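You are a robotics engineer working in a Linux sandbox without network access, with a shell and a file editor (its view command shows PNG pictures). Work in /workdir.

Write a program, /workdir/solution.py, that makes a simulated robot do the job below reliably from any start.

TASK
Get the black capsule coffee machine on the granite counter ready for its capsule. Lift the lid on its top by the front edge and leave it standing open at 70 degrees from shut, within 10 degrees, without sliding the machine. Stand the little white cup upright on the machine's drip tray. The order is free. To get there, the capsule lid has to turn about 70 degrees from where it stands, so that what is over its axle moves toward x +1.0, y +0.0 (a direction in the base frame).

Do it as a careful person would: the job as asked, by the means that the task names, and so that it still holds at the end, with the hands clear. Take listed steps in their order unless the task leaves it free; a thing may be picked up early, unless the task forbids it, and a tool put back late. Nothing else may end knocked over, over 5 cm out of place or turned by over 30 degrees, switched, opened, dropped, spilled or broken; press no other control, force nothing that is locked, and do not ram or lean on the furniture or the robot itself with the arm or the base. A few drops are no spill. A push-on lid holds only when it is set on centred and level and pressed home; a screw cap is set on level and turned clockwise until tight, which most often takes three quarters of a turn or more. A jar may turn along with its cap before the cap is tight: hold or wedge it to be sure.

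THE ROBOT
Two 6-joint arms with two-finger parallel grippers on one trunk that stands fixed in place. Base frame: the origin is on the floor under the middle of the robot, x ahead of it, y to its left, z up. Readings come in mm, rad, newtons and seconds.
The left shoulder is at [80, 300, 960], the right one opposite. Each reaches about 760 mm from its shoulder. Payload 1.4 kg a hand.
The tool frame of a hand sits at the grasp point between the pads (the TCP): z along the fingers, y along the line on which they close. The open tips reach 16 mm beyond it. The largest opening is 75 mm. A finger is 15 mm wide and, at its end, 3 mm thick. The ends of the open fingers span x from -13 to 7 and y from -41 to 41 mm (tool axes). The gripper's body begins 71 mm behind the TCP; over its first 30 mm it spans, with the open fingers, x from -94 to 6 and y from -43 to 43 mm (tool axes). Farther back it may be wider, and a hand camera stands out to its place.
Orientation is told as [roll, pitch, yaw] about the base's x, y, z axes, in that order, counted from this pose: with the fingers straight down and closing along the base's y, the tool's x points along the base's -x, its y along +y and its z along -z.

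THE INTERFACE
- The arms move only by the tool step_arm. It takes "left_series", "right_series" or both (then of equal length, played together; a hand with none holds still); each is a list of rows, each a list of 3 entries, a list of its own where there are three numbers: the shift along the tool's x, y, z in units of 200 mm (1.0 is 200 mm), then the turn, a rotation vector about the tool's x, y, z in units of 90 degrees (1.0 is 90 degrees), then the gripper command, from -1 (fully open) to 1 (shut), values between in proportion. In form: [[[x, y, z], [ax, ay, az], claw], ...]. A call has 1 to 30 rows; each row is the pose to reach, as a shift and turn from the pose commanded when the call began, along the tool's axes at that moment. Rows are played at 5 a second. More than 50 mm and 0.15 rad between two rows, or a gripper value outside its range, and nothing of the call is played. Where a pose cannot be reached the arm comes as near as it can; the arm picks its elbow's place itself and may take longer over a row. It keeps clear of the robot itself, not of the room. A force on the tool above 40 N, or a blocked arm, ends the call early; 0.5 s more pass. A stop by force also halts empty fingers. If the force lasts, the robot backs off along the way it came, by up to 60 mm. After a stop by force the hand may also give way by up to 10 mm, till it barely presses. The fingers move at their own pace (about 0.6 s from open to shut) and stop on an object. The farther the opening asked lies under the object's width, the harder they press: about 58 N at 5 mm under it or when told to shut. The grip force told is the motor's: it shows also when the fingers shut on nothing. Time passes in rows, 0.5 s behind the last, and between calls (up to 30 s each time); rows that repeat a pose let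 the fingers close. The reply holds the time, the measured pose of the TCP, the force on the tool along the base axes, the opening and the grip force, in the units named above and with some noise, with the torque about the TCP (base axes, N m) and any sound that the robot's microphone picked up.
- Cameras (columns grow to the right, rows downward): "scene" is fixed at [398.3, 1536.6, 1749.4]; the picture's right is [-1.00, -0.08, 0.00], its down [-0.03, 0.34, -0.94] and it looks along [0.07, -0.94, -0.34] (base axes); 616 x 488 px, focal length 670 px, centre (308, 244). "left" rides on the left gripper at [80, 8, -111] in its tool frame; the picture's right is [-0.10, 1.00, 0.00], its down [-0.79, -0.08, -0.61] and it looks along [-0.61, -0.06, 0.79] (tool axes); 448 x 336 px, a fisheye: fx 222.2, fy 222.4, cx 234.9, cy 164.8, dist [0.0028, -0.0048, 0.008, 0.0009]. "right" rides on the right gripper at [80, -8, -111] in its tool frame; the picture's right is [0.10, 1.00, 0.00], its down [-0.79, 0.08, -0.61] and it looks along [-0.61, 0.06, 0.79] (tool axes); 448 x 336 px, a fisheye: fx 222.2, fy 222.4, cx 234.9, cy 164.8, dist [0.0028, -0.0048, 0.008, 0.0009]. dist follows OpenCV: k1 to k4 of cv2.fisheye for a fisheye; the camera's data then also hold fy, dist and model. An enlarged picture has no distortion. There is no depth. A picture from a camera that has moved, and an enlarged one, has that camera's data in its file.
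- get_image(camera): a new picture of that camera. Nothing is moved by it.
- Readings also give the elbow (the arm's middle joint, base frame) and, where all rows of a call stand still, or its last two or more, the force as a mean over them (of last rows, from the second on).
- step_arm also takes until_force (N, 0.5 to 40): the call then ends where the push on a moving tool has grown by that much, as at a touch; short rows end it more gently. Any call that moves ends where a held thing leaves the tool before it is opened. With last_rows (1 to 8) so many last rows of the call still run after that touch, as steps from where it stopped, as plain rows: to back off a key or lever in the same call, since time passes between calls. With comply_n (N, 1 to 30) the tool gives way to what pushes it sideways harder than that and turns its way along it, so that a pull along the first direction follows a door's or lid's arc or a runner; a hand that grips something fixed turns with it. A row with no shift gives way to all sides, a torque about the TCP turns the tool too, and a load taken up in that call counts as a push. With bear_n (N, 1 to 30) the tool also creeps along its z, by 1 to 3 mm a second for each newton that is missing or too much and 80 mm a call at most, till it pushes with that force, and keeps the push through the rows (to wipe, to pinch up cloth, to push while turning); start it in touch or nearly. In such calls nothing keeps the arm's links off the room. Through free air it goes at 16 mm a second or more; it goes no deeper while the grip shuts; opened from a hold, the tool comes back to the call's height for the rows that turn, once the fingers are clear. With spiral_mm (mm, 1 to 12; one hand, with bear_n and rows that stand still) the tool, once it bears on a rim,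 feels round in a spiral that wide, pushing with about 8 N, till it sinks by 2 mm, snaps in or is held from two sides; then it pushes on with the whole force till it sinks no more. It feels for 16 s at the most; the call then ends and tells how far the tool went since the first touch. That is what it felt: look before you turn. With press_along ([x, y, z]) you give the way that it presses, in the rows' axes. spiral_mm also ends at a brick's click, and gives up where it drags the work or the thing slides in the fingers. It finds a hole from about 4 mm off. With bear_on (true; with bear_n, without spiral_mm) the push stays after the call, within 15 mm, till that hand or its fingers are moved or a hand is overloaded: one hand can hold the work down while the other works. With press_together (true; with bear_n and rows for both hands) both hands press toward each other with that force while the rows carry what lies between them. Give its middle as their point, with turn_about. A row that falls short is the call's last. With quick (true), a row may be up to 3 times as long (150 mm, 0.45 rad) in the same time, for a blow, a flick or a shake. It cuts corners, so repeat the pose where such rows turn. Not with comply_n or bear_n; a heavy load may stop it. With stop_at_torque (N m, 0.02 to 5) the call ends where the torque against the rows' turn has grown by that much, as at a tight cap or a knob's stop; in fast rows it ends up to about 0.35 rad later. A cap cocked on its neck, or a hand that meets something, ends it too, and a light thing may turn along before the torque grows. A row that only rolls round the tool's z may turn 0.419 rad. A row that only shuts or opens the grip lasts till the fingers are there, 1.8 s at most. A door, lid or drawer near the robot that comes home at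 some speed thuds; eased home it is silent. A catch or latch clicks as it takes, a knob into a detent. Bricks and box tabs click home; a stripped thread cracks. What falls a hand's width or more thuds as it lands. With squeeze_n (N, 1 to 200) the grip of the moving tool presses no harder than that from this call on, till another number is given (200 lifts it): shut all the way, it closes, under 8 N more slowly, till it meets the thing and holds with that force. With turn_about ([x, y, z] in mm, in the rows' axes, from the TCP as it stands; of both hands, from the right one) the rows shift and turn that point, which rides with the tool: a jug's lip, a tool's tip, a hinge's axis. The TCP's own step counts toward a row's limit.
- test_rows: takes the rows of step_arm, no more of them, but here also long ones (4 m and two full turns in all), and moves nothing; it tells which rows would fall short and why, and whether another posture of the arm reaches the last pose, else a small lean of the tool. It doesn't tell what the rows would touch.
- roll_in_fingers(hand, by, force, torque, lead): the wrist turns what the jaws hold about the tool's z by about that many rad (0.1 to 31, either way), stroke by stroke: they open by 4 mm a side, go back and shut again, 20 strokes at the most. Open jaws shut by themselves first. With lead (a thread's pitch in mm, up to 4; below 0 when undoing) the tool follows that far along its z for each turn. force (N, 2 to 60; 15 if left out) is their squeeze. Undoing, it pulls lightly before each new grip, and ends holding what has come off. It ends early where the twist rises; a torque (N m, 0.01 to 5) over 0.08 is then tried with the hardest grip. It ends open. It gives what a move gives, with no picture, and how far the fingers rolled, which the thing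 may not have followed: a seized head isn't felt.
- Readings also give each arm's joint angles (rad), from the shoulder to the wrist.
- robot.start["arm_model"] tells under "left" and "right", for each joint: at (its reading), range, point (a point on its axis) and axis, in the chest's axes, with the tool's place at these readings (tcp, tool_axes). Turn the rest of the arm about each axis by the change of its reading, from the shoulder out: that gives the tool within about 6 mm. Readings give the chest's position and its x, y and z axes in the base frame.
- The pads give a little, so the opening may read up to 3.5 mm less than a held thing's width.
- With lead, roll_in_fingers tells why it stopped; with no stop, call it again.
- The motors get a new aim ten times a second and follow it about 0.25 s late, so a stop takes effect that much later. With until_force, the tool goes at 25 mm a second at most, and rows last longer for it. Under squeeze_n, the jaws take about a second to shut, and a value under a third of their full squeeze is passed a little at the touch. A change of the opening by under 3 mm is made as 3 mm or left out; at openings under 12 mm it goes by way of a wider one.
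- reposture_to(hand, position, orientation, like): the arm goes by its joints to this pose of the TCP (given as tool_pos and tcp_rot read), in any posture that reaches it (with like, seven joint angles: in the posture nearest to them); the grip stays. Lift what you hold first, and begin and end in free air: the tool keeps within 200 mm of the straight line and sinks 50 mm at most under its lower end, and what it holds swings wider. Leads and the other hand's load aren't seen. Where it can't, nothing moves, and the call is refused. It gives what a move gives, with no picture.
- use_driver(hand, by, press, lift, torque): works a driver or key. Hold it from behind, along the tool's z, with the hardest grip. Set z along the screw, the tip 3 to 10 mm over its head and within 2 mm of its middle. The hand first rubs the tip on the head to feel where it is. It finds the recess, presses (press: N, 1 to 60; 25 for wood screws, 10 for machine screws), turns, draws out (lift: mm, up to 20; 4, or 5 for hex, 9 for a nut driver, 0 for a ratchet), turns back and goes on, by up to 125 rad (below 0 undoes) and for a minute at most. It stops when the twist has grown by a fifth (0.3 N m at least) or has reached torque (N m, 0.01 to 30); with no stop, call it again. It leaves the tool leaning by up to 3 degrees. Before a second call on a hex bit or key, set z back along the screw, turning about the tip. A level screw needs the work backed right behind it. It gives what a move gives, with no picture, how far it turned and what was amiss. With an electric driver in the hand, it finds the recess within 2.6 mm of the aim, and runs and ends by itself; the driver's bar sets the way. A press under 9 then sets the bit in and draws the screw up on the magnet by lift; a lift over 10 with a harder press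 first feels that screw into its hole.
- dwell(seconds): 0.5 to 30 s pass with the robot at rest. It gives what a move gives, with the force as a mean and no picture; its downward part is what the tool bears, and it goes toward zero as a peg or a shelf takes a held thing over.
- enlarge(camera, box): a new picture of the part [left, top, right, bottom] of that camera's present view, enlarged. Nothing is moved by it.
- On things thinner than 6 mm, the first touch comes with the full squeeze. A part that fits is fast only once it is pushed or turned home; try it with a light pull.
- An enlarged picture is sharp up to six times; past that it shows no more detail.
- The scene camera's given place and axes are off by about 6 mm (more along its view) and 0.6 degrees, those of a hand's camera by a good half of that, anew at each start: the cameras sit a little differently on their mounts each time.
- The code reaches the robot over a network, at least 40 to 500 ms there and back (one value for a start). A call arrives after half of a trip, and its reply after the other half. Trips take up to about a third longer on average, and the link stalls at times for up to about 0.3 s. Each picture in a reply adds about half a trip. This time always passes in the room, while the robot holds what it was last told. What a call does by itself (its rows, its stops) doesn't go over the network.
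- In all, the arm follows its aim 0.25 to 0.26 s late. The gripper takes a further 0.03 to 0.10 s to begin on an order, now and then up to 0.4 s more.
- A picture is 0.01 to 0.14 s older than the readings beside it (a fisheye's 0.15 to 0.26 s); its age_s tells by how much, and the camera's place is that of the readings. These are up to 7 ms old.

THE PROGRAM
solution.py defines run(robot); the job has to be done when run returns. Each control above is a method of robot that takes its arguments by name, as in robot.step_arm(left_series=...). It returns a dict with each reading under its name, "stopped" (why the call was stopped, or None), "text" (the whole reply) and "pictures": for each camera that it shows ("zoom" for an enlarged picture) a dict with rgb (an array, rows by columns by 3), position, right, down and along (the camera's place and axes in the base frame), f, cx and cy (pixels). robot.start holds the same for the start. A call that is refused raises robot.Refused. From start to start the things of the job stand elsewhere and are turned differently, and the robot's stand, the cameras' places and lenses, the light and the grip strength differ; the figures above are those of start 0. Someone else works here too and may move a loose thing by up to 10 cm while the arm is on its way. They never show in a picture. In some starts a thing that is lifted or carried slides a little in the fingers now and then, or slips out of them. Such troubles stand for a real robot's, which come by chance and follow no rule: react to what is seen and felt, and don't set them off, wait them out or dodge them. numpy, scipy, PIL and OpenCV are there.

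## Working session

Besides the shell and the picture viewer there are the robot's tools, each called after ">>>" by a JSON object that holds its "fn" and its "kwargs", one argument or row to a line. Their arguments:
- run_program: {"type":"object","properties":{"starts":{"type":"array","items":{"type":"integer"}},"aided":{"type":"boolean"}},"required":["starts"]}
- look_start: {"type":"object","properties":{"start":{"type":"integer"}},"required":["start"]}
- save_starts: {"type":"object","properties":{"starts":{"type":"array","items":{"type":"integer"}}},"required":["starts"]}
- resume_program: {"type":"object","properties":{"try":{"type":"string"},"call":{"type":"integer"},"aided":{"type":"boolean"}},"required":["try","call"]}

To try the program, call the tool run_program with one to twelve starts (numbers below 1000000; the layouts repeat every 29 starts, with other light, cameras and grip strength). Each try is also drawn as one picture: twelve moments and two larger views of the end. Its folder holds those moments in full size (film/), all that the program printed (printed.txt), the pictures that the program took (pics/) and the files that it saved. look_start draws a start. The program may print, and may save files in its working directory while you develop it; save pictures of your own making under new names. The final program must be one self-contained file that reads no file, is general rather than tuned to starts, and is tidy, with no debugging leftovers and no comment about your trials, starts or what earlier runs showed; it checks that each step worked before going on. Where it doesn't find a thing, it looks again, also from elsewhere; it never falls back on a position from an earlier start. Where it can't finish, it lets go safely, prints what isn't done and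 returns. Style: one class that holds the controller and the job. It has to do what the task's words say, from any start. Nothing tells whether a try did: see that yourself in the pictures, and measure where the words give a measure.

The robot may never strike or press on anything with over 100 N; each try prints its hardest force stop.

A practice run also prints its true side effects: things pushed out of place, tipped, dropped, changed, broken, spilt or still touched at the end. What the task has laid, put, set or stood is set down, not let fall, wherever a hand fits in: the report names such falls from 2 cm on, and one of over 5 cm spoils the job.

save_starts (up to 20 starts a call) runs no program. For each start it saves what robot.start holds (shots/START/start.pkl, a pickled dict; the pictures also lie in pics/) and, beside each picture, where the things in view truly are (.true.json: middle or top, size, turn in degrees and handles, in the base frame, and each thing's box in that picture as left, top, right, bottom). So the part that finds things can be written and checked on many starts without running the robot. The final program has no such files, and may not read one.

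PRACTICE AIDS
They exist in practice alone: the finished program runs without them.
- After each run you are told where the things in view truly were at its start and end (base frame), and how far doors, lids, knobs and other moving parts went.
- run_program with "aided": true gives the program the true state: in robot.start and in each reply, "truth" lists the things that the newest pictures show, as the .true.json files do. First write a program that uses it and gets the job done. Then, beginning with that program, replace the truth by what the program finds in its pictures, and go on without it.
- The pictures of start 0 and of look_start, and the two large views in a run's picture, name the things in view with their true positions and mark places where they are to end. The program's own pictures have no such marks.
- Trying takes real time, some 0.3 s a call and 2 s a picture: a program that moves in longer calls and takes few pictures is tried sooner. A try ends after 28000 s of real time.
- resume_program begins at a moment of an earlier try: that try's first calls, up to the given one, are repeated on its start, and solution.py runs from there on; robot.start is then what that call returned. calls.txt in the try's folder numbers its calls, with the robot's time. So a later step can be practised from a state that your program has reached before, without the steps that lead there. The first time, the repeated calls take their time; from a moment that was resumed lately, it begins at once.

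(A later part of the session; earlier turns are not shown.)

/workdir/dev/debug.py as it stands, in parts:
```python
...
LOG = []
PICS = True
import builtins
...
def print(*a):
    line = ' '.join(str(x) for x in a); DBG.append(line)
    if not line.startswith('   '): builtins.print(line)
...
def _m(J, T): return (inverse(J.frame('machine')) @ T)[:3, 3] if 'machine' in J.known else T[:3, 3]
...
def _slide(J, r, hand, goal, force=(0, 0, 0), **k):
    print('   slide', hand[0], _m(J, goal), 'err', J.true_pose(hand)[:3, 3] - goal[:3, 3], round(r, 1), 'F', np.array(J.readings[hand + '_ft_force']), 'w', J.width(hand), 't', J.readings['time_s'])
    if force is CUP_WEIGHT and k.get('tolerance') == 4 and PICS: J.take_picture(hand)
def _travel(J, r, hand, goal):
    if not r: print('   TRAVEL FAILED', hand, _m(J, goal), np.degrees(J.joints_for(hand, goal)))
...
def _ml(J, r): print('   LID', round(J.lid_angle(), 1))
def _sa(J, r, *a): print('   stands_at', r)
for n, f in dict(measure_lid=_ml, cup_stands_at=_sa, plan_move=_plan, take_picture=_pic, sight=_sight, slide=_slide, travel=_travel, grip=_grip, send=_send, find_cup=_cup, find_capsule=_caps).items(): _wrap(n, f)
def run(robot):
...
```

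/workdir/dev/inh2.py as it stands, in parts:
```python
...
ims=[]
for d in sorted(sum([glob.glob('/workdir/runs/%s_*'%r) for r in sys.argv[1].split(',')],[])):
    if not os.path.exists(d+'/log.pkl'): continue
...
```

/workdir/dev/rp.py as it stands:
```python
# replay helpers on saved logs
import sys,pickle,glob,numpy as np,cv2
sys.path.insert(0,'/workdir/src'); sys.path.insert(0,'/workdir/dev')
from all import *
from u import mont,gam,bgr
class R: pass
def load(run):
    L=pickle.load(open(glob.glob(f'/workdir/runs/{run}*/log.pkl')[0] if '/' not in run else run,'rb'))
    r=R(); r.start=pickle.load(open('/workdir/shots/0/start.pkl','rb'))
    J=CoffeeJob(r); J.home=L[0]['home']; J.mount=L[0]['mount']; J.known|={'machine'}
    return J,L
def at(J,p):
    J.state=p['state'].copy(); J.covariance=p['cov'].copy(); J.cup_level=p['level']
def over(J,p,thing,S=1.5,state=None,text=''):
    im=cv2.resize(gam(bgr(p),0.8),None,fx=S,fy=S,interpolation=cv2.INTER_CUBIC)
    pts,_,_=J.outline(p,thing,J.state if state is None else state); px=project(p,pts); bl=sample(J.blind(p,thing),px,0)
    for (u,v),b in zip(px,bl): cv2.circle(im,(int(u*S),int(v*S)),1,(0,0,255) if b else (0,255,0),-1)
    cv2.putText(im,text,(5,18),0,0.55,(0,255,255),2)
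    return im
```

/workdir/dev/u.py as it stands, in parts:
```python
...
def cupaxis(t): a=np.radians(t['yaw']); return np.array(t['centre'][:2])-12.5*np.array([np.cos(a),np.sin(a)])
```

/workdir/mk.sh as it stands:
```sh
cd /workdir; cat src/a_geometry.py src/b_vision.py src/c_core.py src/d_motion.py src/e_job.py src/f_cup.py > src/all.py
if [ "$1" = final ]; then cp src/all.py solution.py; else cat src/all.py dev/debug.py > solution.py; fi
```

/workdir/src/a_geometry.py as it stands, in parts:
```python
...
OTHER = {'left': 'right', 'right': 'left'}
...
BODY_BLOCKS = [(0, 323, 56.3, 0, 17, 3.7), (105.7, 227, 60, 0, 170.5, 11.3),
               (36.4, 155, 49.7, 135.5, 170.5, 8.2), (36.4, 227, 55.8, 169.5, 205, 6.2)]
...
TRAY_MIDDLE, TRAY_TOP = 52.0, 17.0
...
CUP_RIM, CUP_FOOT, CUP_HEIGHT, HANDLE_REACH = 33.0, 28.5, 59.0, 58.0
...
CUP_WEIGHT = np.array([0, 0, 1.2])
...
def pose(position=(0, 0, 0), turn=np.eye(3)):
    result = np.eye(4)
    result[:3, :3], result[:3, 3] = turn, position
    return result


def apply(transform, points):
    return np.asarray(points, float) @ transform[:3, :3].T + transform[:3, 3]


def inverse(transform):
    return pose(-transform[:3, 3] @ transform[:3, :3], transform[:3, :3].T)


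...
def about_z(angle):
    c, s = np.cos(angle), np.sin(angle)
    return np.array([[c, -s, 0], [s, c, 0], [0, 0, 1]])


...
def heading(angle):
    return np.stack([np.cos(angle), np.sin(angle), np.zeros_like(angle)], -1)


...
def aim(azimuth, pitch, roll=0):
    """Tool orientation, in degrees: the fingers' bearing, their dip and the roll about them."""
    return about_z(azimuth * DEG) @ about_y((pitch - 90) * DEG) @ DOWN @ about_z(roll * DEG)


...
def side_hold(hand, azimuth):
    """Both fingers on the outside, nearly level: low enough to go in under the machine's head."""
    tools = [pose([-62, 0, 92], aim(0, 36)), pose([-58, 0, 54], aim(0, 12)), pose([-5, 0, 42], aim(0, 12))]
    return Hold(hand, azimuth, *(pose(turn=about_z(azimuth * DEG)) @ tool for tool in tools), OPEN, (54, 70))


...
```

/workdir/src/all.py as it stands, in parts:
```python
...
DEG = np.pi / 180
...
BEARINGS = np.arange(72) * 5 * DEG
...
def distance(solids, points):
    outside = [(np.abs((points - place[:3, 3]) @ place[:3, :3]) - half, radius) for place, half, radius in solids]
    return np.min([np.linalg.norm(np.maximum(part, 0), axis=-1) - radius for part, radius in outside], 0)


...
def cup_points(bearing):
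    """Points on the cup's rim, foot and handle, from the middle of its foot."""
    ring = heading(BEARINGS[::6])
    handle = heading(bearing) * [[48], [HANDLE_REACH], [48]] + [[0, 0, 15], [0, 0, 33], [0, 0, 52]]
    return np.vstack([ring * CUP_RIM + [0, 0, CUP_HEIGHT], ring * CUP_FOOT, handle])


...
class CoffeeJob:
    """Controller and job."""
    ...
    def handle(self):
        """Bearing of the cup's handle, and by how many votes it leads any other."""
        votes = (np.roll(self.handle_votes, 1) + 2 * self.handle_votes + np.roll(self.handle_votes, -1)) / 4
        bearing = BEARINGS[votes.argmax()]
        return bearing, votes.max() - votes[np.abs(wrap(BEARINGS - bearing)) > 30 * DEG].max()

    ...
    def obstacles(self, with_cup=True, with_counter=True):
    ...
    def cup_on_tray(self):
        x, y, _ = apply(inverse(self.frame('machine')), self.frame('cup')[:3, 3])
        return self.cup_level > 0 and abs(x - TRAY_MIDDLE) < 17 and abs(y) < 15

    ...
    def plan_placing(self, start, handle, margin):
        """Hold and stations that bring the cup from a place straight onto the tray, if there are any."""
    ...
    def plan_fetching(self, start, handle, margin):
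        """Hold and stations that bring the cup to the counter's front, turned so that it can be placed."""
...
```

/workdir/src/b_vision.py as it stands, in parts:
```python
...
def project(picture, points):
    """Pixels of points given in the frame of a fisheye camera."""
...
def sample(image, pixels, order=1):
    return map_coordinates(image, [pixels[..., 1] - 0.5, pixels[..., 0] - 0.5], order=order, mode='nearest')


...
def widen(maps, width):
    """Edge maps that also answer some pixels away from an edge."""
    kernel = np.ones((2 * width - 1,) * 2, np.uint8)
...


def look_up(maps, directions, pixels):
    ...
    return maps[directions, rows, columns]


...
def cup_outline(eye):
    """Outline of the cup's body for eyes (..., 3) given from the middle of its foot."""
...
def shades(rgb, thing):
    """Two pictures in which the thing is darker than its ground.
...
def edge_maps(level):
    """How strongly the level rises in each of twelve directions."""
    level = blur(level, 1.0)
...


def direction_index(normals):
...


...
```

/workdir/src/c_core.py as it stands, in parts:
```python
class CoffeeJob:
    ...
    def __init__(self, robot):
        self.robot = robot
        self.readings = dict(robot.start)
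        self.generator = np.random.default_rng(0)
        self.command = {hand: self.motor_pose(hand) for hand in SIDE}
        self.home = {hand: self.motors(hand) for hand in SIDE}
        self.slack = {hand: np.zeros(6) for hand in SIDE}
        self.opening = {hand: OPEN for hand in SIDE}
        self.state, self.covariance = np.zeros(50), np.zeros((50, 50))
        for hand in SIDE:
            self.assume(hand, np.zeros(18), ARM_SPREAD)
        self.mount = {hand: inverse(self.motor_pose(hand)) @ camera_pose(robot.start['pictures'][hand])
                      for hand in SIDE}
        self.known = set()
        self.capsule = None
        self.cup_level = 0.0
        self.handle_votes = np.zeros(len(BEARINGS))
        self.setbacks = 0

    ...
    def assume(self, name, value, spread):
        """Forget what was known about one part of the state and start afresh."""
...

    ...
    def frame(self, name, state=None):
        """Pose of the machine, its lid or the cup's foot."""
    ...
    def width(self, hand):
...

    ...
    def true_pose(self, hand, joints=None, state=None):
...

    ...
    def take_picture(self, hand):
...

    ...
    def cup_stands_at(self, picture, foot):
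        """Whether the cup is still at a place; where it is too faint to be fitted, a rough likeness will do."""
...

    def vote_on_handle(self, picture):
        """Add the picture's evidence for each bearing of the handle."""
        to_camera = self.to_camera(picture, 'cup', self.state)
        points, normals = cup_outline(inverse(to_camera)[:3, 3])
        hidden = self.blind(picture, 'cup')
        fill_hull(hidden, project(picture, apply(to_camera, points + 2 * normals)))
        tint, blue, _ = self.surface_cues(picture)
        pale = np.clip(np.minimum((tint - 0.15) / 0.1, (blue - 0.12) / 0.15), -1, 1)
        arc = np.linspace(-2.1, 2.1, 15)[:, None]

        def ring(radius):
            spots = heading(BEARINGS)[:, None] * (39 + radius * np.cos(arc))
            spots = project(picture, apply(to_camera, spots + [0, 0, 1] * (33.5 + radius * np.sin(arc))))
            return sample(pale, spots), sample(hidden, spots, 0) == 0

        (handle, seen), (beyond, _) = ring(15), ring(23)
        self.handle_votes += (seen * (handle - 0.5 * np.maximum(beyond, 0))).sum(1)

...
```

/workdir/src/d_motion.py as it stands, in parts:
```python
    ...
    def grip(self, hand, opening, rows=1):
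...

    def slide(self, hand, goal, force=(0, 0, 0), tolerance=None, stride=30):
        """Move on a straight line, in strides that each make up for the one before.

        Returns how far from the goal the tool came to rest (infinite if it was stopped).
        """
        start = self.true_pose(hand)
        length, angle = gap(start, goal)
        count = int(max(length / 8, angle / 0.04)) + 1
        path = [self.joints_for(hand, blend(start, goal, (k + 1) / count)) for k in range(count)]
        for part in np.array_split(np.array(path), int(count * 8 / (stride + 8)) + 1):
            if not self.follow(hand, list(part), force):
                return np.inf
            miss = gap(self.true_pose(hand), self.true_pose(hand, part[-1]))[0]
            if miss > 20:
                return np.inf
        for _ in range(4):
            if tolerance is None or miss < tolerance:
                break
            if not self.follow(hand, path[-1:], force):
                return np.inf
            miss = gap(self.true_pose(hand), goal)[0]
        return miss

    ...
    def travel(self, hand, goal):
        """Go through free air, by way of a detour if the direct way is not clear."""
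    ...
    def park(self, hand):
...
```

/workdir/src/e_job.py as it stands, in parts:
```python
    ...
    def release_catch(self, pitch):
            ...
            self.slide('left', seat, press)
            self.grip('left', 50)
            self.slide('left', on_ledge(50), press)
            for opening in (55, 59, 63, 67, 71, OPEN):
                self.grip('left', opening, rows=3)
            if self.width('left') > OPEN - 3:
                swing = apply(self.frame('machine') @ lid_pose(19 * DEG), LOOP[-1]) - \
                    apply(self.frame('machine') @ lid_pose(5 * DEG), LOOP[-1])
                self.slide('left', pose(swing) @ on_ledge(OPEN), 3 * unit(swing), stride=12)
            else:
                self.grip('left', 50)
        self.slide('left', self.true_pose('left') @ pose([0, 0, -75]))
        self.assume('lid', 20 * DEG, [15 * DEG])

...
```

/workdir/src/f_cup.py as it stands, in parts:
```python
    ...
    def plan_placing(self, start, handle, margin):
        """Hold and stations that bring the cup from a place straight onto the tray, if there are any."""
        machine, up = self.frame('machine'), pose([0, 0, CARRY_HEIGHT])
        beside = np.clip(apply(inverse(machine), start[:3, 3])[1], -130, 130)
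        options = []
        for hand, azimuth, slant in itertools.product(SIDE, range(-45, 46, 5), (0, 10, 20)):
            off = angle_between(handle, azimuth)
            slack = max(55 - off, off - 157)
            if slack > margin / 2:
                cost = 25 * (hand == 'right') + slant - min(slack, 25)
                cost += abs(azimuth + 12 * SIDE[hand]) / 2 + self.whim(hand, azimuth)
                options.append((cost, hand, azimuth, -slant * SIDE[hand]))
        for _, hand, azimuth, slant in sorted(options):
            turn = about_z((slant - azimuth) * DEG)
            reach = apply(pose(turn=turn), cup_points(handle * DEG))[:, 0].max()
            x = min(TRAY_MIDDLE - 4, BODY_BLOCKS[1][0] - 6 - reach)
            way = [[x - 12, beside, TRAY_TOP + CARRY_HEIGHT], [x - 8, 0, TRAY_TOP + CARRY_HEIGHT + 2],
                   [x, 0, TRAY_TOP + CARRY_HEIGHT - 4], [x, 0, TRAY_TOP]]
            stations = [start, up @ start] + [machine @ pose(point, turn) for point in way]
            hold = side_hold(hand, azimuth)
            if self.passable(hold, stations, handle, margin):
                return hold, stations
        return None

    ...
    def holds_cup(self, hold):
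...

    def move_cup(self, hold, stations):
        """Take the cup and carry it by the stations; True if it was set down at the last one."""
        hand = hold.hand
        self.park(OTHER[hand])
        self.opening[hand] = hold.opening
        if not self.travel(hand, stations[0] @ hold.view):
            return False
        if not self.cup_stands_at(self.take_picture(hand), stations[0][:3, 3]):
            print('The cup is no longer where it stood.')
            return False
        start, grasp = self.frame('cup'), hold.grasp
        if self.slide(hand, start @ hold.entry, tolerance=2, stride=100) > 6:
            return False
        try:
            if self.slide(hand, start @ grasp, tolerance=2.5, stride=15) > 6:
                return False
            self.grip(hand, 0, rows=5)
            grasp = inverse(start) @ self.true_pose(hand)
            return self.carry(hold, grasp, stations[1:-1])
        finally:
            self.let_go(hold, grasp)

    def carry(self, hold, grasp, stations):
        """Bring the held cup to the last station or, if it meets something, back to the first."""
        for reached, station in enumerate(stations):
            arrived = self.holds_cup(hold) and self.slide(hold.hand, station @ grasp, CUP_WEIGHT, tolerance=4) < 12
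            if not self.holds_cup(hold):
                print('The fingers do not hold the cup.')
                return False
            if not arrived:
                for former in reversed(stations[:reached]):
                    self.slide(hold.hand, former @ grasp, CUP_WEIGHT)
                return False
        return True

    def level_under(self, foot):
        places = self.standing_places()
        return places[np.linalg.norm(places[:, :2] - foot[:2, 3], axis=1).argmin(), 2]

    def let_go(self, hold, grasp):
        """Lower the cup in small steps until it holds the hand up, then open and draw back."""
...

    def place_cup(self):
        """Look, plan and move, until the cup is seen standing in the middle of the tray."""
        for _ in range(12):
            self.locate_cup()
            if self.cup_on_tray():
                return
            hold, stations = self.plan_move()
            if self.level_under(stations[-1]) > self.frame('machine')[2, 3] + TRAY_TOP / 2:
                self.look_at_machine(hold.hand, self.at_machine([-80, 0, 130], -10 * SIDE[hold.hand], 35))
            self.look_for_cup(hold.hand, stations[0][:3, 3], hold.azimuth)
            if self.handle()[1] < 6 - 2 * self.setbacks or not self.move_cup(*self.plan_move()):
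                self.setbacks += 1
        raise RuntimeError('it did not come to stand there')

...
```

View /workdir/v/a.png

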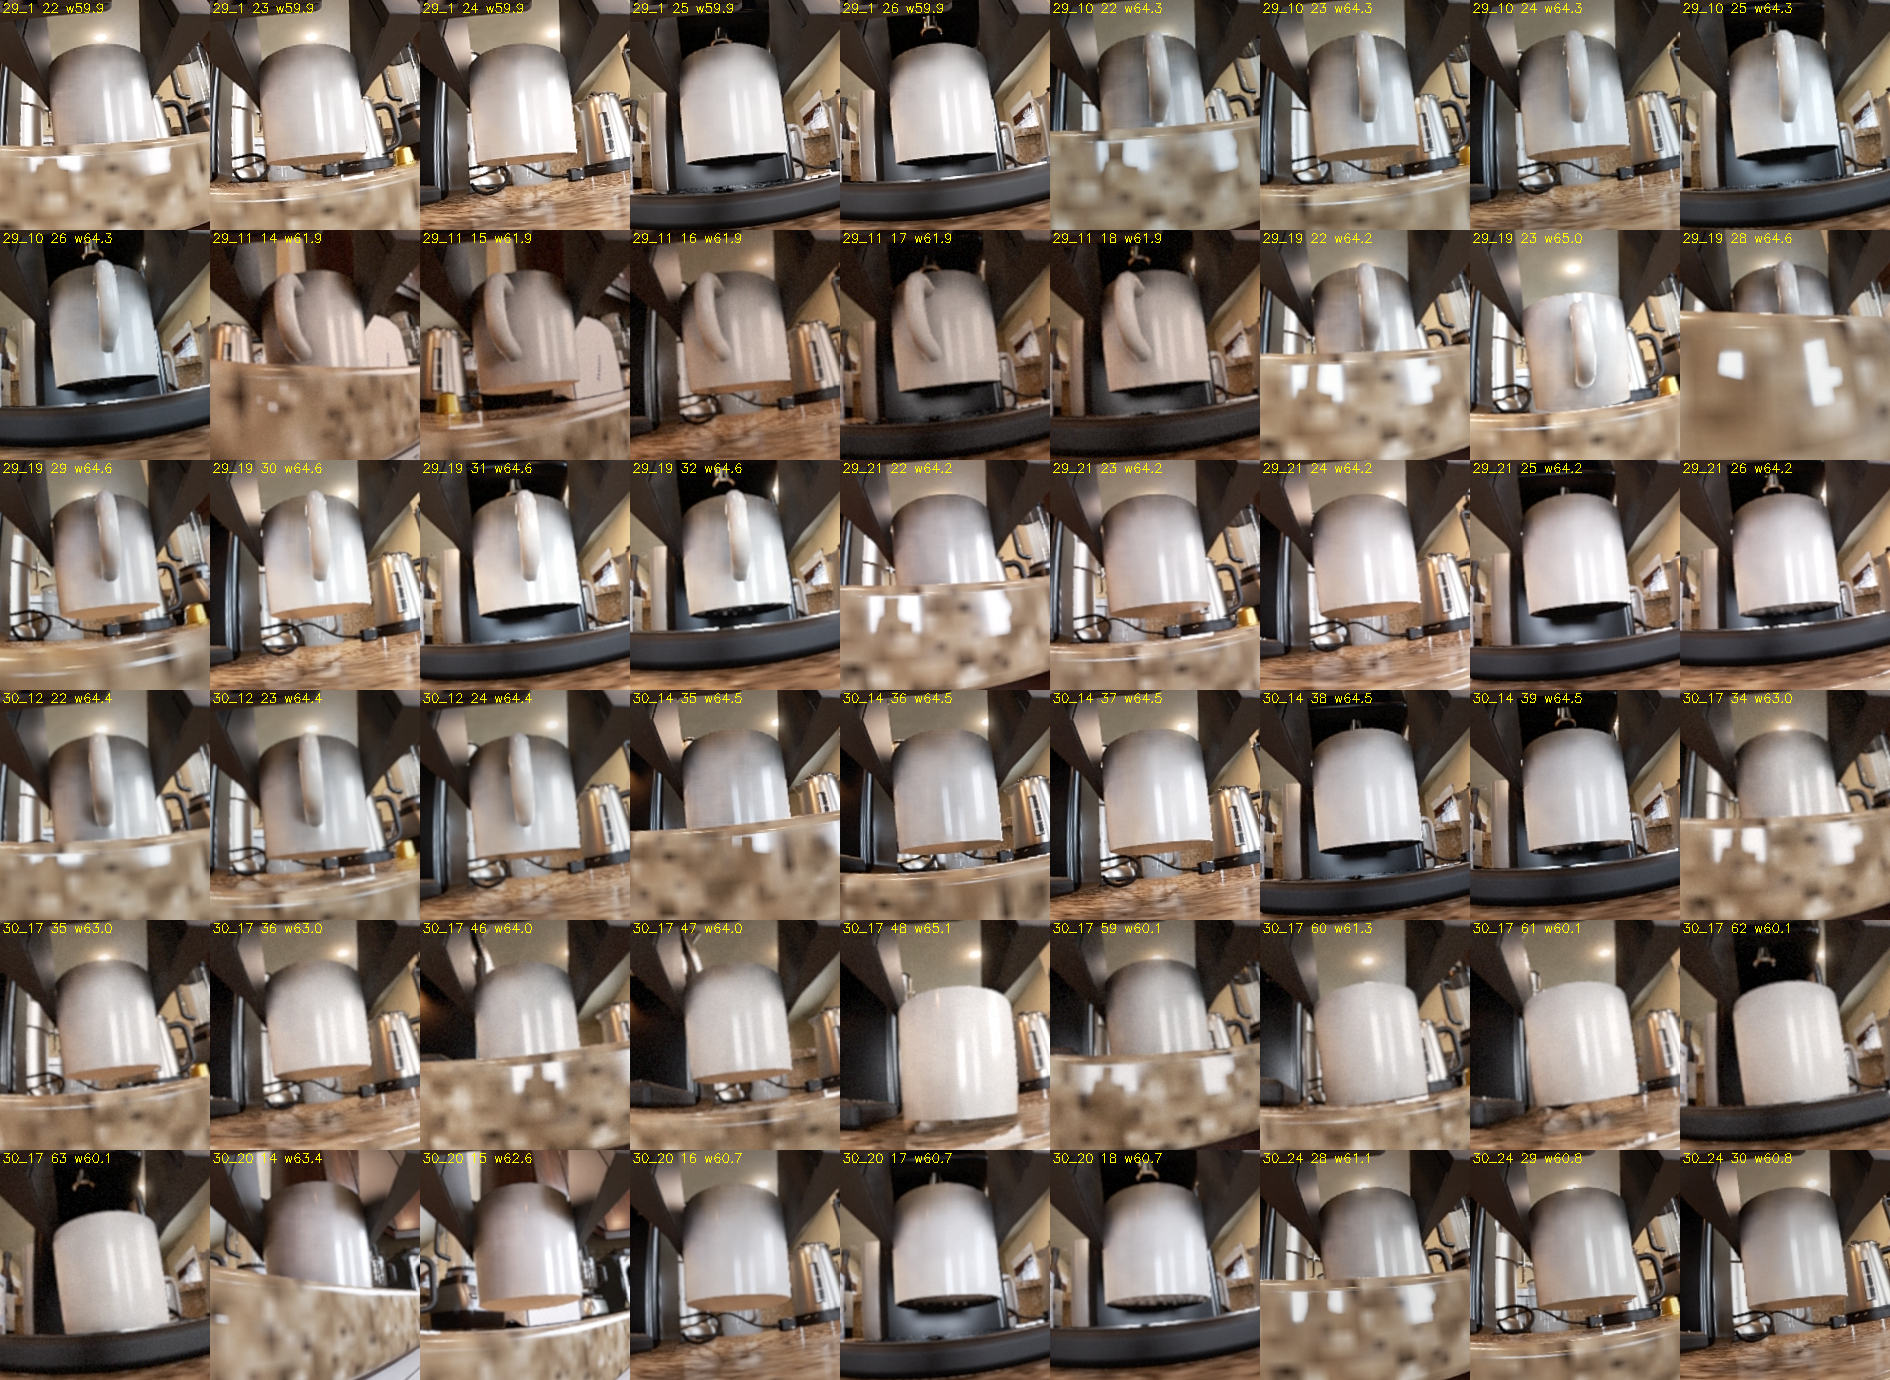

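```bash
cd /workdir; cat > dev/hd.py <<'EOF'
import sys; sys.path.insert(0,'/workdir/dev')
from rp import *
import os,time
def drop(self,picture,grasp):
    drops=np.arange(-4.0,36)
    shifts=np.array([[x,y,-d] for d in drops for x in (-3,0,3) for y in (-4,-2,0,2,4)])
    to_camera=self.to_camera(picture,'fingers',self.state)@inverse(grasp)
    points,normals=cup_outline(inverse(to_camera)[:3,3]-shifts)
    edge,inside=(project(picture,apply(to_camera,shifts[:,None]+part)) for part in (points,points-8*normals))
    maps=widen(edge_maps(shades(picture['rgb'],'cup')[1]),2)
    sc=look_up(maps,direction_index(edge-inside),edge)
    s=sc.mean(1)
    b=s.argmax(); prof=s.reshape(len(drops),-1).max(1)
    other=prof[np.abs(drops+shifts[b,2])>6].max()
    return shifts[b],s[b],other,edge[b],sc[b]
ims=[]
for d in sorted(sum([glob.glob('/workdir/runs/%s_*'%r) for r in sys.argv[1].split(',')],[])):
    if not os.path.exists(d+'/log.pkl'): continue
    J,L=load(d+'/log.pkl'); prev=-5; out=[]
    for i,p in enumerate(L):
        if not(1<p['width']<70 and not p['fits']): continue
        at(J,p)
        if i!=prev+1: grasp=inverse(J.frame('cup'))@J.true_pose(p['hand'],p['joints']); first=i; out.append('\n   %s'%('side' if p['width']>30 else 'rim '))
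        prev=i
        if i==first: continue
        sh,s,o,e,sc=drop(J,p,grasp)
        out.append(f"{i}:{-sh[2]:.0f}({sh[0]:.0f},{sh[1]:.0f}) {s:.2f}/{o:.2f}")
    print(os.path.basename(d),' '.join(out))
EOF
python dev/hd.py 029,030
```

```text
029_start1 
   rim  14:0(3,4) 0.88/0.49 15:-2(3,4) 0.85/0.55 
   side 23:-2(3,-2) 0.60/0.54 24:10(0,0) 0.71/0.70 25:-2(3,-2) 0.96/0.75 26:-2(3,-2) 0.94/0.86
029_start10 
   rim  14:2(0,2) 0.97/0.55 15:2(0,2) 0.91/0.55 
   side 23:0(3,-2) 0.74/0.70 24:0(3,-2) 0.69/0.63 25:1(-3,0) 0.93/0.78 26:1(-3,0) 0.91/0.82
029_start11 
   side 15:-2(3,-4) 0.60/0.50 16:-1(0,-4) 0.69/0.63 17:-2(0,-4) 0.90/0.71 18:-2(0,-4) 0.92/0.79
029_start19 
   rim  14:0(0,0) 0.92/0.54 15:3(3,4) 0.86/0.76 
   side 23:16(3,-2) 0.54/0.46 
   side 29:8(3,-4) 0.72/0.68 30:-1(3,-4) 0.70/0.70 31:0(0,-2) 0.95/0.82 32:0(0,-2) 0.94/0.82
029_start20 
029_start21 
   rim  14:-1(0,0) 0.86/0.48 15:5(3,0) 0.91/0.52 
   side 23:-1(3,-4) 0.65/0.58 24:-1(3,-4) 0.69/0.65 25:-1(0,-2) 0.95/0.77 26:-1(0,-2) 0.92/0.84
030_start12 
   rim  14:1(3,-2) 0.81/0.43 15:1(3,-2) 0.87/0.42 
   side 23:9(3,-2) 0.57/0.56 24:-2(-3,2) 0.70/0.63
030_start14 
   rim  24:0(0,0) 0.94/0.69 25:2(3,0) 0.94/0.57 
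   side 36:7(3,0) 0.73/0.71 37:-2(3,-2) 0.68/0.67 38:-2(0,-2) 0.93/0.76 39:-2(0,0) 0.94/0.85
030_start17 
   rim  16:-2(3,2) 0.83/0.58 17:-2(3,2) 0.92/0.53 
   rim  26:-2(3,2) 0.89/0.56 27:-2(3,2) 0.93/0.59 
   side 35:-1(3,-2) 0.59/0.57 36:-1(3,-2) 0.70/0.64 
   side 47:12(-3,0) 0.73/0.73 48:21(-3,-4) 0.56/0.43 
   side 60:18(-3,0) 0.69/0.62 61:16(-3,-2) 0.90/0.57 62:16(-3,-2) 0.95/0.66 63:16(-3,0) 0.95/0.60
030_start20 
   side 15:15(0,4) 0.57/0.56 16:12(0,4) 0.63/0.60 17:-4(0,0) 0.89/0.75 18:-4(0,0) 0.87/0.79
030_start24 
   rim  17:0(0,2) 0.95/0.58 18:8(3,2) 0.93/0.75 
   side 29:-3(3,-4) 0.69/0.66 30:-2(3,-4) 0.70/0.62 31:-3(0,-2) 0.91/0.74 32:-3(3,-2) 0.90/0.85
030_start9 
   rim  14:1(0,2) 0.89/0.50 15:0(3,2) 0.90/0.48 
   side 23:-2(3,-2) 0.63/0.57 24:-1(-3,2) 0.67/0.67 25:-1(0,0) 0.93/0.82 26:-2(0,0) 0.92/0.81
```

```bash
cd /workdir; cat > dev/hd.py <<'EOF'
import sys; sys.path.insert(0,'/workdir/dev')
from rp import *
import os,time
def drop(self,picture,grasp):
    drops=np.arange(-8.0,36)
    to_camera=self.to_camera(picture,'fingers',self.state)@inverse(grasp)
    eye=inverse(to_camera)[:3,3]
    arc=heading(np.arctan2(eye[1],eye[0])+np.linspace(-1,1,21))*CUP_FOOT
    below,above=(sample(shades(picture['rgb'],'cup')[1],project(picture,apply(to_camera,arc+[0,0,1]*(side-drops)[:,None,None]))) for side in (-1.5,1.5))
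    steps=np.median(np.abs(below-above),1)
    return drops,steps
for d in sorted(sum([glob.glob('/workdir/runs/%s_*'%r) for r in sys.argv[1].split(',')],[])):
    if not os.path.exists(d+'/log.pkl'): continue
    J,L=load(d+'/log.pkl'); prev=-5; out=[]
    for i,p in enumerate(L):
        if not(1<p['width']<70 and not p['fits']): continue
        at(J,p)
        if i!=prev+1: grasp=inverse(J.frame('cup'))@J.true_pose(p['hand'],p['joints']); first=i
        prev=i
        if i==first or i>first+3: continue
        dr,s=drop(J,p,grasp)
        print(os.path.basename(d)[1:].replace('start','').ljust(6),'side' if p['width']>30 else 'rim ',i,''.join(str(int(min(9,v*10))) if v>=0.1 else '.' for v in s), dr[(s>0.35).argmax()])
EOF
python dev/hd.py 029,030
```

```text
29_1   rim  14 ..199995333434446523323323332211111122122211 -5.0
29_1   rim  15 ...99995122223434345432223463221222111112222 -5.0
29_1   side 23 .....799959882339895252233354344322221111122 -3.0
29_1   side 24 .....799998883449349995454353453223441222122 -3.0
29_1   side 25 .....999999922222136558977486311...159999999 -3.0
29_10  rim  14 ......29999423332222235543232321121344221111 -1.0
29_10  rim  15 ......49999622233333313222544444444442111111 -2.0
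29_10  side 23 ......59992299513392459993532233374224211.12 -2.0
29_10  side 24 ......59992584644433845899843433243322233222 -2.0
29_10  side 25 ......59999989522232133349991885111.11499979 -2.0
29_11  side 15 ....15985999711399963999174332454542322211.1 -3.0
29_11  side 16 ....1899937642338339984553331334422232111212 -3.0
29_11  side 17 .....999975633332135564476457311111115873579 -3.0
29_19  rim  14 ....1899982333334222134323243423334444431111 -3.0
29_19  rim  15 ....3999952232333322332578633332111111...1.1 -3.0
29_19  side 23 ...1..........1......22435121453622344233322 15.0
29_19  side 29 ......4999125769994146995487311113631422111. -2.0
29_19  side 30 ......59993349512263598849975432232332323331 -2.0
29_19  side 31 ......699999995222321139993952.1...299999999 -2.0
29_21  rim  14 ....1999976354321233333343224776752222221111 -3.0
29_21  rim  15 ..........499985753357643221222221111111.111 2.0
29_21  side 23 .....49993379822657226999971134365324313321. -3.0
29_21  side 24 .....499941483312433794699984656122321235444 -3.0
29_21  side 25 .....3999969432122222.24999498411...39996999 -3.0
30_12  rim  14 ....1699995324896555553332443222111111112111 -3.0
30_12  rim  15 ....1799994125643322332233553334443222211111 -3.0
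30_12  side 23 ....1999999423897456997543134257445432222211 -3.0
30_12  side 24 .....999987524942896553231344442233321112123 -3.0
30_14  rim  24 ......19999912355644333344344533444444443222 -1.0
30_14  rim  25 ......19999922344543112212455434443211111111 -1.0
30_14  side 36 ....3999587999999999533613741.11111221111111 -3.0
30_14  side 37 ....2999557656434559599764343345432242122212 -3.0
30_14  side 38 ....39999998223332234999499411..139998999654 -3.0
30_17  rim  16 .5999954545543211224321111232223221221221..1 -7.0
30_17  rim  17 .4999832355555322112234323221212111111.11111 -7.0
30_17  rim  26 ..299996434545433134432222334443211111111111 -5.0
30_17  rim  27 ..399993321344333322222121357652111221111... -6.0
30_17  side 35 .....499953545943998313455873331233211111122 -3.0
30_17  side 36 .....499953665353439237997434423421211443345 -3.0
30_17  side 47 .....399965643439665688996542242393123212211 -2.0
30_17  side 48 ............................4899994479556999 20.0
30_17  side 60 .................111125533452562495242211222 14.0
30_17  side 61 .....................29995324465333123233132 14.0
30_17  side 62 .....................189999164.111.148995999 14.0
30_20  side 15 ..4998169994...69975614962121111111111111112 -6.0
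30_20  side 16 .5999911544435345555999343342333222221212122 -7.0
30_20  side 17 .5999999999922221345429993764111..1599999999 -7.0
30_24  rim  17 .....699994233355543123544353234442212222211 -3.0
30_24  rim  18 ...........1999936887433321233221.1111111.11 4.0
30_24  side 29 ....5999268539993149998986322437863222123322 -4.0
30_24  side 30 ....4999164734386754799644524232122114414543 -4.0
30_24  side 31 ....59999967223331145539996796211...29997999 -4.0
30_9   rim  14 .....299994333233365534344643344433221112122 -2.0
30_9   rim  15 .....299995323354323333122345323344433311111 -2.0
30_9   side 23 ....1999915897269566899342662963331222211112 -3.0
30_9   side 24 ....1999823973314634958599954542313322263236 -3.0
30_9   side 25 ....199994947723222114999978511....299989999 -3.0
```

```bash
cd /workdir; cp -r src dev/src_030; python - <<'EOF'
import re
def sub(f,a,b,n=1):
    s=open(f).read(); assert s.count(a)>=1,(f,a); open(f,'w').write(s.replace(a,b) if n==0 else s.replace(a,b,n))
sub('src/a_geometry.py',"pose([-58, 0, 54], aim(0, 12)), pose([-5, 0, 42], aim(0, 12))","pose([-58, 0, 46], aim(0, 12)), pose([-5, 0, 33], aim(0, 12))")
sub('src/c_core.py',"        self.cup_level = 0.0\n","        self.cup_level = 0.0\n        self.grasp = pose()\n")
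sub('src/c_core.py',"    def vote_on_handle(",'''    def cup_sunk_by(self, picture):
        """How far the held cup has slid down in the fingers: its wall is plain down to the edge of its foot."""
        to_camera = self.to_camera(picture, 'fingers', self.state) @ inverse(self.grasp)
        x, y, _ = inverse(to_camera)[:3, 3]
        depths = np.arange(-10.0, 40)
        arcs = heading(np.arctan2(y, x) + np.linspace(-1, 1, 21)) * CUP_FOOT - depths[:, None, None] * [0, 0, 1]
        shade = sample(shades(picture['rgb'], 'cup')[1], project(picture, apply(to_camera, arcs)))
        steps = np.median(np.abs(shade[3:] - shade[:-3]), 1)
        return depths[3:][np.argmax(steps > min(0.35, 0.6 * steps.max()))] + 1

    def vote_on_handle(''')
sub('src/d_motion.py',"tolerance=None, stride=30):","tolerance=None, stride=40, lag=20):")
sub('src/d_motion.py',"(infinite if it was stopped).","(infinite if it was stopped or held back).")
sub('src/d_motion.py',"int(count * 8 / (stride + 8)) + 1):","int(np.ceil(8 * count / stride))):")
sub('src/d_motion.py',"if miss > 20:","if miss > lag:")
sub('src/e_job.py',"stride=12)","stride=20)")
s=open('src/f_cup.py').read()
a=s.index("    def move_cup("); b=s.index("    def place_cup(")
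s=s[:a]+'''    def move_cup(self, hold, stations):
        """Take the cup and carry it by the stations; True if it was set down at the last one."""
        hand = hold.hand
        self.park(OTHER[hand])
        self.opening[hand] = hold.opening
        if not self.travel(hand, stations[0] @ hold.view):
            return False
        if not self.cup_stands_at(self.take_picture(hand), stations[0][:3, 3]):
            print('The cup is no longer where it stood.')
            return False
        start, self.grasp = self.frame('cup'), hold.grasp
        if self.slide(hand, start @ hold.entry, tolerance=2, stride=100) > 6:
            return False
        try:
            if self.slide(hand, start @ hold.grasp, tolerance=2.5, stride=24) > 6:
                return False
            self.grip(hand, 0, rows=5)
            self.grasp = inverse(start) @ self.true_pose(hand)
            return all(self.carry(hold, station) for station in stations[1:-1])
        finally:
            self.let_go(hold)

    def carry(self, hold, station):
        """Bring the held cup to a station, making up for any sliding in the fingers; False if that fails.

        Over the tray the strides are short, so that a touch is felt before it pushes the machine.
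        """
        hand, former = hold.hand, self.true_pose(hold.hand)
        pace = dict(stride=16, lag=10) if self.over_tray(station) else {}
        while self.holds_cup(hold) and self.grasp[2, 3] < CUP_HEIGHT + 3:
            arrived = self.slide(hand, station @ self.grasp, CUP_WEIGHT, tolerance=4, **pace) < 12
            if not self.holds_cup(hold):
                break
            if not arrived:
                print('The cup has met something.')
                self.slide(hand, former, CUP_WEIGHT)
                return False
            sunk = self.cup_sunk_by(self.take_picture(hand))
            if sunk < 6:
                return True
            print(f'The cup has slid {sunk:.0f} mm down in the fingers.')
            self.grasp = pose([0, 0, sunk]) @ self.grasp
        print('The fingers have no firm hold on the cup.')
        return False

    def over_tray(self, foot):
        x, y, _ = apply(inverse(self.frame('machine')), foot[:3, 3])
        return 0 < x < BODY_BLOCKS[1][0] and abs(y) < BODY_BLOCKS[0][2]

    def let_go(self, hold):
        """Lower the cup in small steps until it holds the hand up, then open and draw back."""
        hand = hold.hand
        foot = self.true_pose(hand) @ inverse(self.grasp)
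        upright = about_z(np.arctan2(foot[1, 0], foot[0, 0]))
        self.cup_level = TRAY_TOP * self.over_tray(foot)
        if self.holds_cup(hold):
            for height in np.arange(foot[2, 3] - 4, self.frame('cup')[2, 3] - 12, -4):
                goal = pose([*foot[:2, 3], height], upright) @ self.grasp
                self.slide(hand, goal, CUP_WEIGHT)
                if self.true_pose(hand)[2, 3] > goal[2, 3] + 4.5:
                    break
        self.grip(hand, hold.opening, rows=4)
        tool = self.true_pose(hand)
        self.slide(hand, tool @ inverse(hold.grasp) @ hold.entry, stride=24)
        self.assume('cup', (tool @ inverse(self.grasp))[:2, 3], [6, 6])
        self.handle_votes[:] = 0

'''+s[b:]
s=s.replace("if self.level_under(stations[-1]) > self.frame('machine')[2, 3] + TRAY_TOP / 2:","if self.over_tray(stations[-1]):")
s=s.replace("[1], -130, 130)","[1], -110, 110)")
open('src/f_cup.py','w').write(s)
sub('dev/debug.py',"    if force is CUP_WEIGHT and k.get('tolerance') == 4 and PICS: J.take_picture(hand)\n","")
sub('dev/debug.py',"PICS = True","PICS = False")
sub('dev/debug.py',"def _sa(J","def _sunk(J, r, p): print('   sunk', r)\ndef _fo(J, r, hand, path, force=(0, 0, 0)):\n    if force is CUP_WEIGHT: print('      stride', _m(J, J.true_pose(hand)), J.true_pose(hand)[:3, 3] - J.true_pose(hand, path[-1])[:3, 3], J.width(hand))\ndef _sa(J")
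sub('dev/debug.py',"dict(measure_lid=_ml,","dict(cup_sunk_by=_sunk, follow=_fo, measure_lid=_ml,")
EOF
sh mk.sh; cat dev/p1.py; grep -n "level_under" src/f_cup.py
```

```text
# offline planner test over the true layouts
import sys,json,pickle,time,glob,numpy as np
sys.path.insert(0,'/workdir/src'); sys.path.insert(0,'/workdir/dev')
from all import *
from u import cupaxis
class R: pass
for s in range(29):
    r=R(); r.start=pickle.load(open(f'/workdir/shots/{s}/start.pkl','rb'))
    T={}
    for f in glob.glob(f'/workdir/shots/{s}/**/*.true.json',recursive=True):
        d=json.load(open(f)); d=d if isinstance(d,list) else d.get('things',d)
        for t in d: T[t['name']]=t
    J=CoffeeJob(r); y0=T['capsule coffee machine']['centre'][1]
    J.assume('machine',[505,y0,915,0],[1]*4); J.assume('lid',70*DEG,[.01]); J.known|={'machine','cup'}; J.capsule=np.array([670,y0-300])
    c=T['espresso cup']; p=cupaxis(c); h=c['yaw']; out=[]
    for k in range(3):
        J.assume('cup',p,[1,1]); J.handle_votes=np.cos(BEARINGS-h*DEG)*100
        t=time.time(); start=J.frame('cup'); hh=J.handle()[0]/DEG
        for m in (12,7,3):
            plan=J.plan_placing(start,hh,m) or J.plan_fetching(start,hh,m)
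            if plan: break
        if not plan: out.append('NONE'); break
        hold,st=plan; turn=np.degrees(np.arctan2(st[-1][1,0],st[-1][0,0])); h+=turn; p=st[-1][:2,3]
        out.append(f"{'B' if hold.opening>50 else 'A'} m{m} {hold.hand[0]} az{hold.azimuth} p{np.degrees(np.arcsin(-hold.grasp[2,2])):.0f} turn{turn:.0f} to({p[0]:.0f},{p[1]-y0:.0f}) h{(h+180)%360-180:.0f} {time.time()-t:.1f}s")
        if hold.opening>50: break
    a=cupaxis(c); print(s,y0,f"({a[0]:.0f},{a[1]-y0:.0f}) h{c['yaw']:.0f}",' | '.join(out))
```

```bash
cd /workdir; python - <<'EOF'
def sub(f,a,b):
    s=open(f).read(); assert s.count(a)==1,(f,a); open(f,'w').write(s.replace(a,b))
sub('src/f_cup.py',"""            for height in np.arange(foot[2, 3] - 4, self.frame('cup')[2, 3] - 12, -4):
""","""            lowest = self.frame('cup')[2, 3] - 12 - max(0, self.grasp[2, 3] - hold.grasp[2, 3])
            for height in np.arange(foot[2, 3] - 4, lowest, -4):
""")
EOF
sh mk.sh; python dev/p1.py | cut -c1-150; cat > dev/p2.py <<'EOF'
# planner on cups moved by up to 10 cm, or left near the tray
import sys,json,pickle,time,glob,numpy as np
sys.path.insert(0,'/workdir/src'); sys.path.insert(0,'/workdir/dev')
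from all import *
from u import cupaxis
class R: pass
r=R(); r.start=pickle.load(open(f'/workdir/shots/0/start.pkl','rb'))
g=np.random.default_rng(int(sys.argv[2])); bad=0; N=int(sys.argv[3]); tmax=0
Ts=[]
for s in range(29):
    T={}
    for f in glob.glob(f'/workdir/shots/{s}/**/*.true.json',recursive=True):
        d=json.load(open(f)); d=d if isinstance(d,list) else d.get('things',d)
        for t in d: T[t['name']]=t
    Ts.append(T)
for n in range(N):
    T=Ts[g.integers(29)]; y0=T['capsule coffee machine']['centre'][1]
    J=CoffeeJob(r); J.assume('machine',[505,y0,915,0],[1]*4); J.assume('lid',70*DEG,[.01]); J.known|={'machine','cup'}; J.capsule=np.array([670,y0-300])
    c=T['espresso cup']; h=c['yaw']
    while True:
        if sys.argv[1]=='moved': p=cupaxis(c)+heading(g.uniform(0,6.3))[:2]*g.uniform(40,100)
        elif sys.argv[1]=='tray': p=np.array([g.uniform(530,565),y0+g.uniform(-50,50)]); J.cup_level=17; h=g.choice([0,180])+g.uniform(-25,25)
        else: p=np.array([g.uniform(515,560),y0-g.uniform(86,115)]); h=g.choice([0,180])+g.uniform(-25,25)
        J.assume('cup',p,[1,1])
        if p[0]>480 and distance(J.obstacles(False,False),apply(J.frame('cup'),cup_points(h*DEG))+[0,0,.5]).min()>0 and not J.cup_on_tray(): break
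    out=[f"y0 {y0:.0f} ({p[0]:.0f},{p[1]-y0:.0f}) h{h:.0f}"]
    for k in range(3):
        J.assume('cup',p,[1,1]); J.handle_votes=np.cos(BEARINGS-h*DEG)*100
        t=time.time(); start=J.frame('cup'); hh=J.handle()[0]/DEG
        for m in (12,7,3):
            plan=J.plan_placing(start,hh,m) or J.plan_fetching(start,hh,m)
            if plan: break
        tmax=max(tmax,time.time()-t)
        if not plan: out.append('NONE'); bad+=1; break
        hold,st=plan; turn=np.degrees(np.arctan2(st[-1][1,0],st[-1][0,0])); h+=turn; p=st[-1][:2,3]; J.cup_level=0
        out.append(f"{'B' if hold.opening>50 else 'A'} m{m} {hold.hand[0]} az{hold.azimuth}")
        if hold.opening>50: break
    if 'NONE' in out or any('m3' in o for o in out) or len(sys.argv)>4: print(' | '.join(out),flush=True)
print('bad',bad,'of',N,'tmax',tmax)
EOF
(python dev/p2.py moved 1 80 > v/p2a.txt &  python dev/p2.py beside 1 24 v > v/p2b.txt; python dev/p2.py tray 1 12 v >> v/p2b.txt; wait); cat v/p2a.txt v/p2b.txt
```

```text
0 100.0 (522,-313) h-179 B m12 r az0 p12 turn0 to(553,0) h-179 0.0s
1 100.0 (537,-127) h-93 A m12 r az30 p42 turn50 to(522,-140) h-43 0.1s | B m12 l az-15 p12 turn15 to(553,0) h-28 0.0s
2 100.0 (514,-296) h-130 B m12 r az40 p12 turn-40 to(553,0) h-170 0.0s
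3 100.0 (561,-176) h-92 A m12 r az-10 p42 turn70 to(522,-140) h-22 0.1s | B m12 l az-10 p12 turn10 to(548,0) h-12 0.0s
4 100.0 (593,-140) h-58 A m12 l az-40 p42 turn30 to(522,-140) h-28 0.2s | B m12 l az-10 p12 turn10 to(550,0) h-18 0.0s
5 100.0 (547,-279) h-87 A m12 r az-30 p42 turn60 to(522,-140) h-27 0.1s | B m12 l az-10 p12 turn10 to(549,0) h-17 0.0s
6 200.0 (512,-279) h-37 B m12 l az-10 p12 turn10 to(552,0) h-27 0.0s
7 200.0 (504,-268) h-43 B m12 l az-15 p12 turn15 to(553,0) h-28 0.0s
8 100.0 (517,-137) h138 B m12 l az-40 p12 turn40 to(553,0) h178 0.0s
9 100.0 (557,-165) h159 B m12 l az-5 p12 turn5 to(553,0) h164 0.0s
10 100.0 (536,-146) h-156 B m12 l az15 p12 turn-15 to(553,0) h-171 0.0s
11 100.0 (517,-298) h131 B m12 l az-40 p12 turn40 to(553,0) h171 0.0s
12 100.0 (519,-294) h100 A m12 r az-40 p42 turn70 to(522,-140) h170 0.1s | B m12 l az-10 p12 turn10 to(553,0) h-180 0.0s
13 100.0 (565,-182) h142 A m12 r az0 p42 turn30 to(522,-140) h172 0.2s | B m12 l az-10 p12 turn10 to(553,0) h-178 0.0s
14 100.0 (515,-353) h6 B m12 r az10 p12 turn-10 to(547,0) h-4 0.0s
15 100.0 (589,-170) h-96 A m12 r az0 p42 turn70 to(522,-140) h-26 0.1s | B m12 l az-10 p12 turn10 to(549,0) h-16 0.0s
16 100.0 (551,-202) h-104 A m12 r az-10 p42 turn80 to(522,-140) h-24 0.1s | B m12 l az-10 p12 turn10 to(549,0) h-14 0.0s
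17 200.0 (575,-353) h-43 A m12 r az20 p42 turn20 to(522,-140) h-23 0.2s | B m12 l az-10 p12 turn10 to(549,0) h-13 0.0s
18 150.0 (537,-319) h-178 B m12 l az-15 p12 turn15 to(553,0) h-163 0.0s
19 200.0 (531,-381) h-142 A m12 r az40 p42 turn-50 to(522,-140) h168 0.1s | B m12 l az-10 p12 turn10 to(553,0) h178 0.0s
20 150.0 (500,-357) h-82 B m12 l az-45 p12 turn45 to(553,0) h-37 0.0s
21 100.0 (662,-204) h-52 A m12 r az30 p42 turn30 to(522,-140) h-22 0.3s | B m12 l az-10 p12 turn10 to(548,0) h-12 0.0s
22 200.0 (506,-358) h-16 B m12 l az-10 p12 turn10 to(547,0) h-6 0.0s
23 100.0 (553,-145) h-40 B m12 l az-10 p12 turn10 to(553,0) h-30 0.0s
24 100.0 (612,-172) h33 A m12 r az30 p42 turn-30 to(522,-140) h3 0.2s | B m12 l az-10 p12 turn10 to(549,0) h13 0.0s
25 150.0 (539,-342) h-136 A m12 r az50 p42 turn-50 to(522,-140) h174 0.1s | B m12 l az-5 p12 turn5 to(553,0) h179 0.0s
26 200.0 (527,-395) h-26 B m12 l az-25 p12 turn25 to(547,0) h-1 0.0s
27 100.0 (652,-143) h146 A m12 r az10 p37 turn20 to(522,-140) h166 0.2s | B m12 l az-15 p12 turn15 to(553,0) h-179 0.0s
28 100.0 (520,-336) h3 B m12 r az10 p12 turn-10 to(547,0) h-7 0.0s
bad 0 of 80 tmax 0.33028674125671387
y0 100 (558,-90) h202 | A m12 r az40 | B m12 l az-10
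y0 200 (534,-110) h-5 | B m12 l az-10
y0 150 (516,-108) h182 | B m12 l az0
y0 100 (550,-95) h-2 | A m12 l az-30 | B m12 l az-10
y0 100 (533,-92) h-12 | A m12 l az-30 | B m12 l az-10
y0 100 (528,-100) h204 | A m12 r az40 | B m12 l az-5
y0 100 (548,-102) h169 | A m12 r az30 | B m12 l az-10
y0 100 (559,-101) h-19 | A m12 l az-30 | B m12 l az-10
y0 100 (550,-104) h201 | A m12 r az40 | B m12 l az-10
y0 100 (539,-99) h-22 | A m12 l az-30 | B m12 l az-10
y0 100 (553,-103) h168 | A m12 r az30 | B m12 l az-10
y0 100 (538,-101) h193 | A m12 r az40 | B m12 l az-5
y0 100 (552,-106) h14 | B m12 l az-5
y0 150 (551,-92) h-21 | A m12 l az-30 | B m12 l az-10
y0 200 (554,-111) h179 | B m12 l az0
y0 200 (515,-105) h11 | B m12 l az-10
y0 100 (528,-92) h187 | A m12 r az40 | B m12 l az-5
y0 100 (558,-90) h179 | A m12 r az40 | B m12 l az-10
y0 100 (534,-103) h156 | B m12 l az-20
y0 100 (556,-110) h199 | B m12 l az10
y0 100 (526,-108) h166 | B m12 l az-15
y0 150 (518,-110) h163 | B m12 l az-15
y0 100 (529,-106) h-16 | B m12 l az-10
y0 100 (515,-94) h-4 | A m12 r az30 | B m12 l az-10
bad 0 of 24 tmax 0.29100871086120605
y0 100 (563,-36) h202 | B m7 l az5
y0 200 (545,33) h-5 | B m12 l az-10
y0 150 (531,25) h182 | B m12 l az0
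y0 100 (535,-10) h168 | B m12 l az-10
y0 100 (556,-22) h24 | B m12 l az0
y0 100 (536,47) h181 | B m12 l az0
y0 100 (552,28) h6 | B m12 l az-10
y0 200 (531,3) h178 | B m12 l az0
y0 100 (552,35) h5 | B m12 l az-10
y0 100 (556,-35) h189 | B m12 l az10
y0 100 (558,-31) h165 | B m12 l az0
y0 100 (533,36) h199 | B m12 l az20
bad 0 of 12 tmax 0.28378915786743164
```

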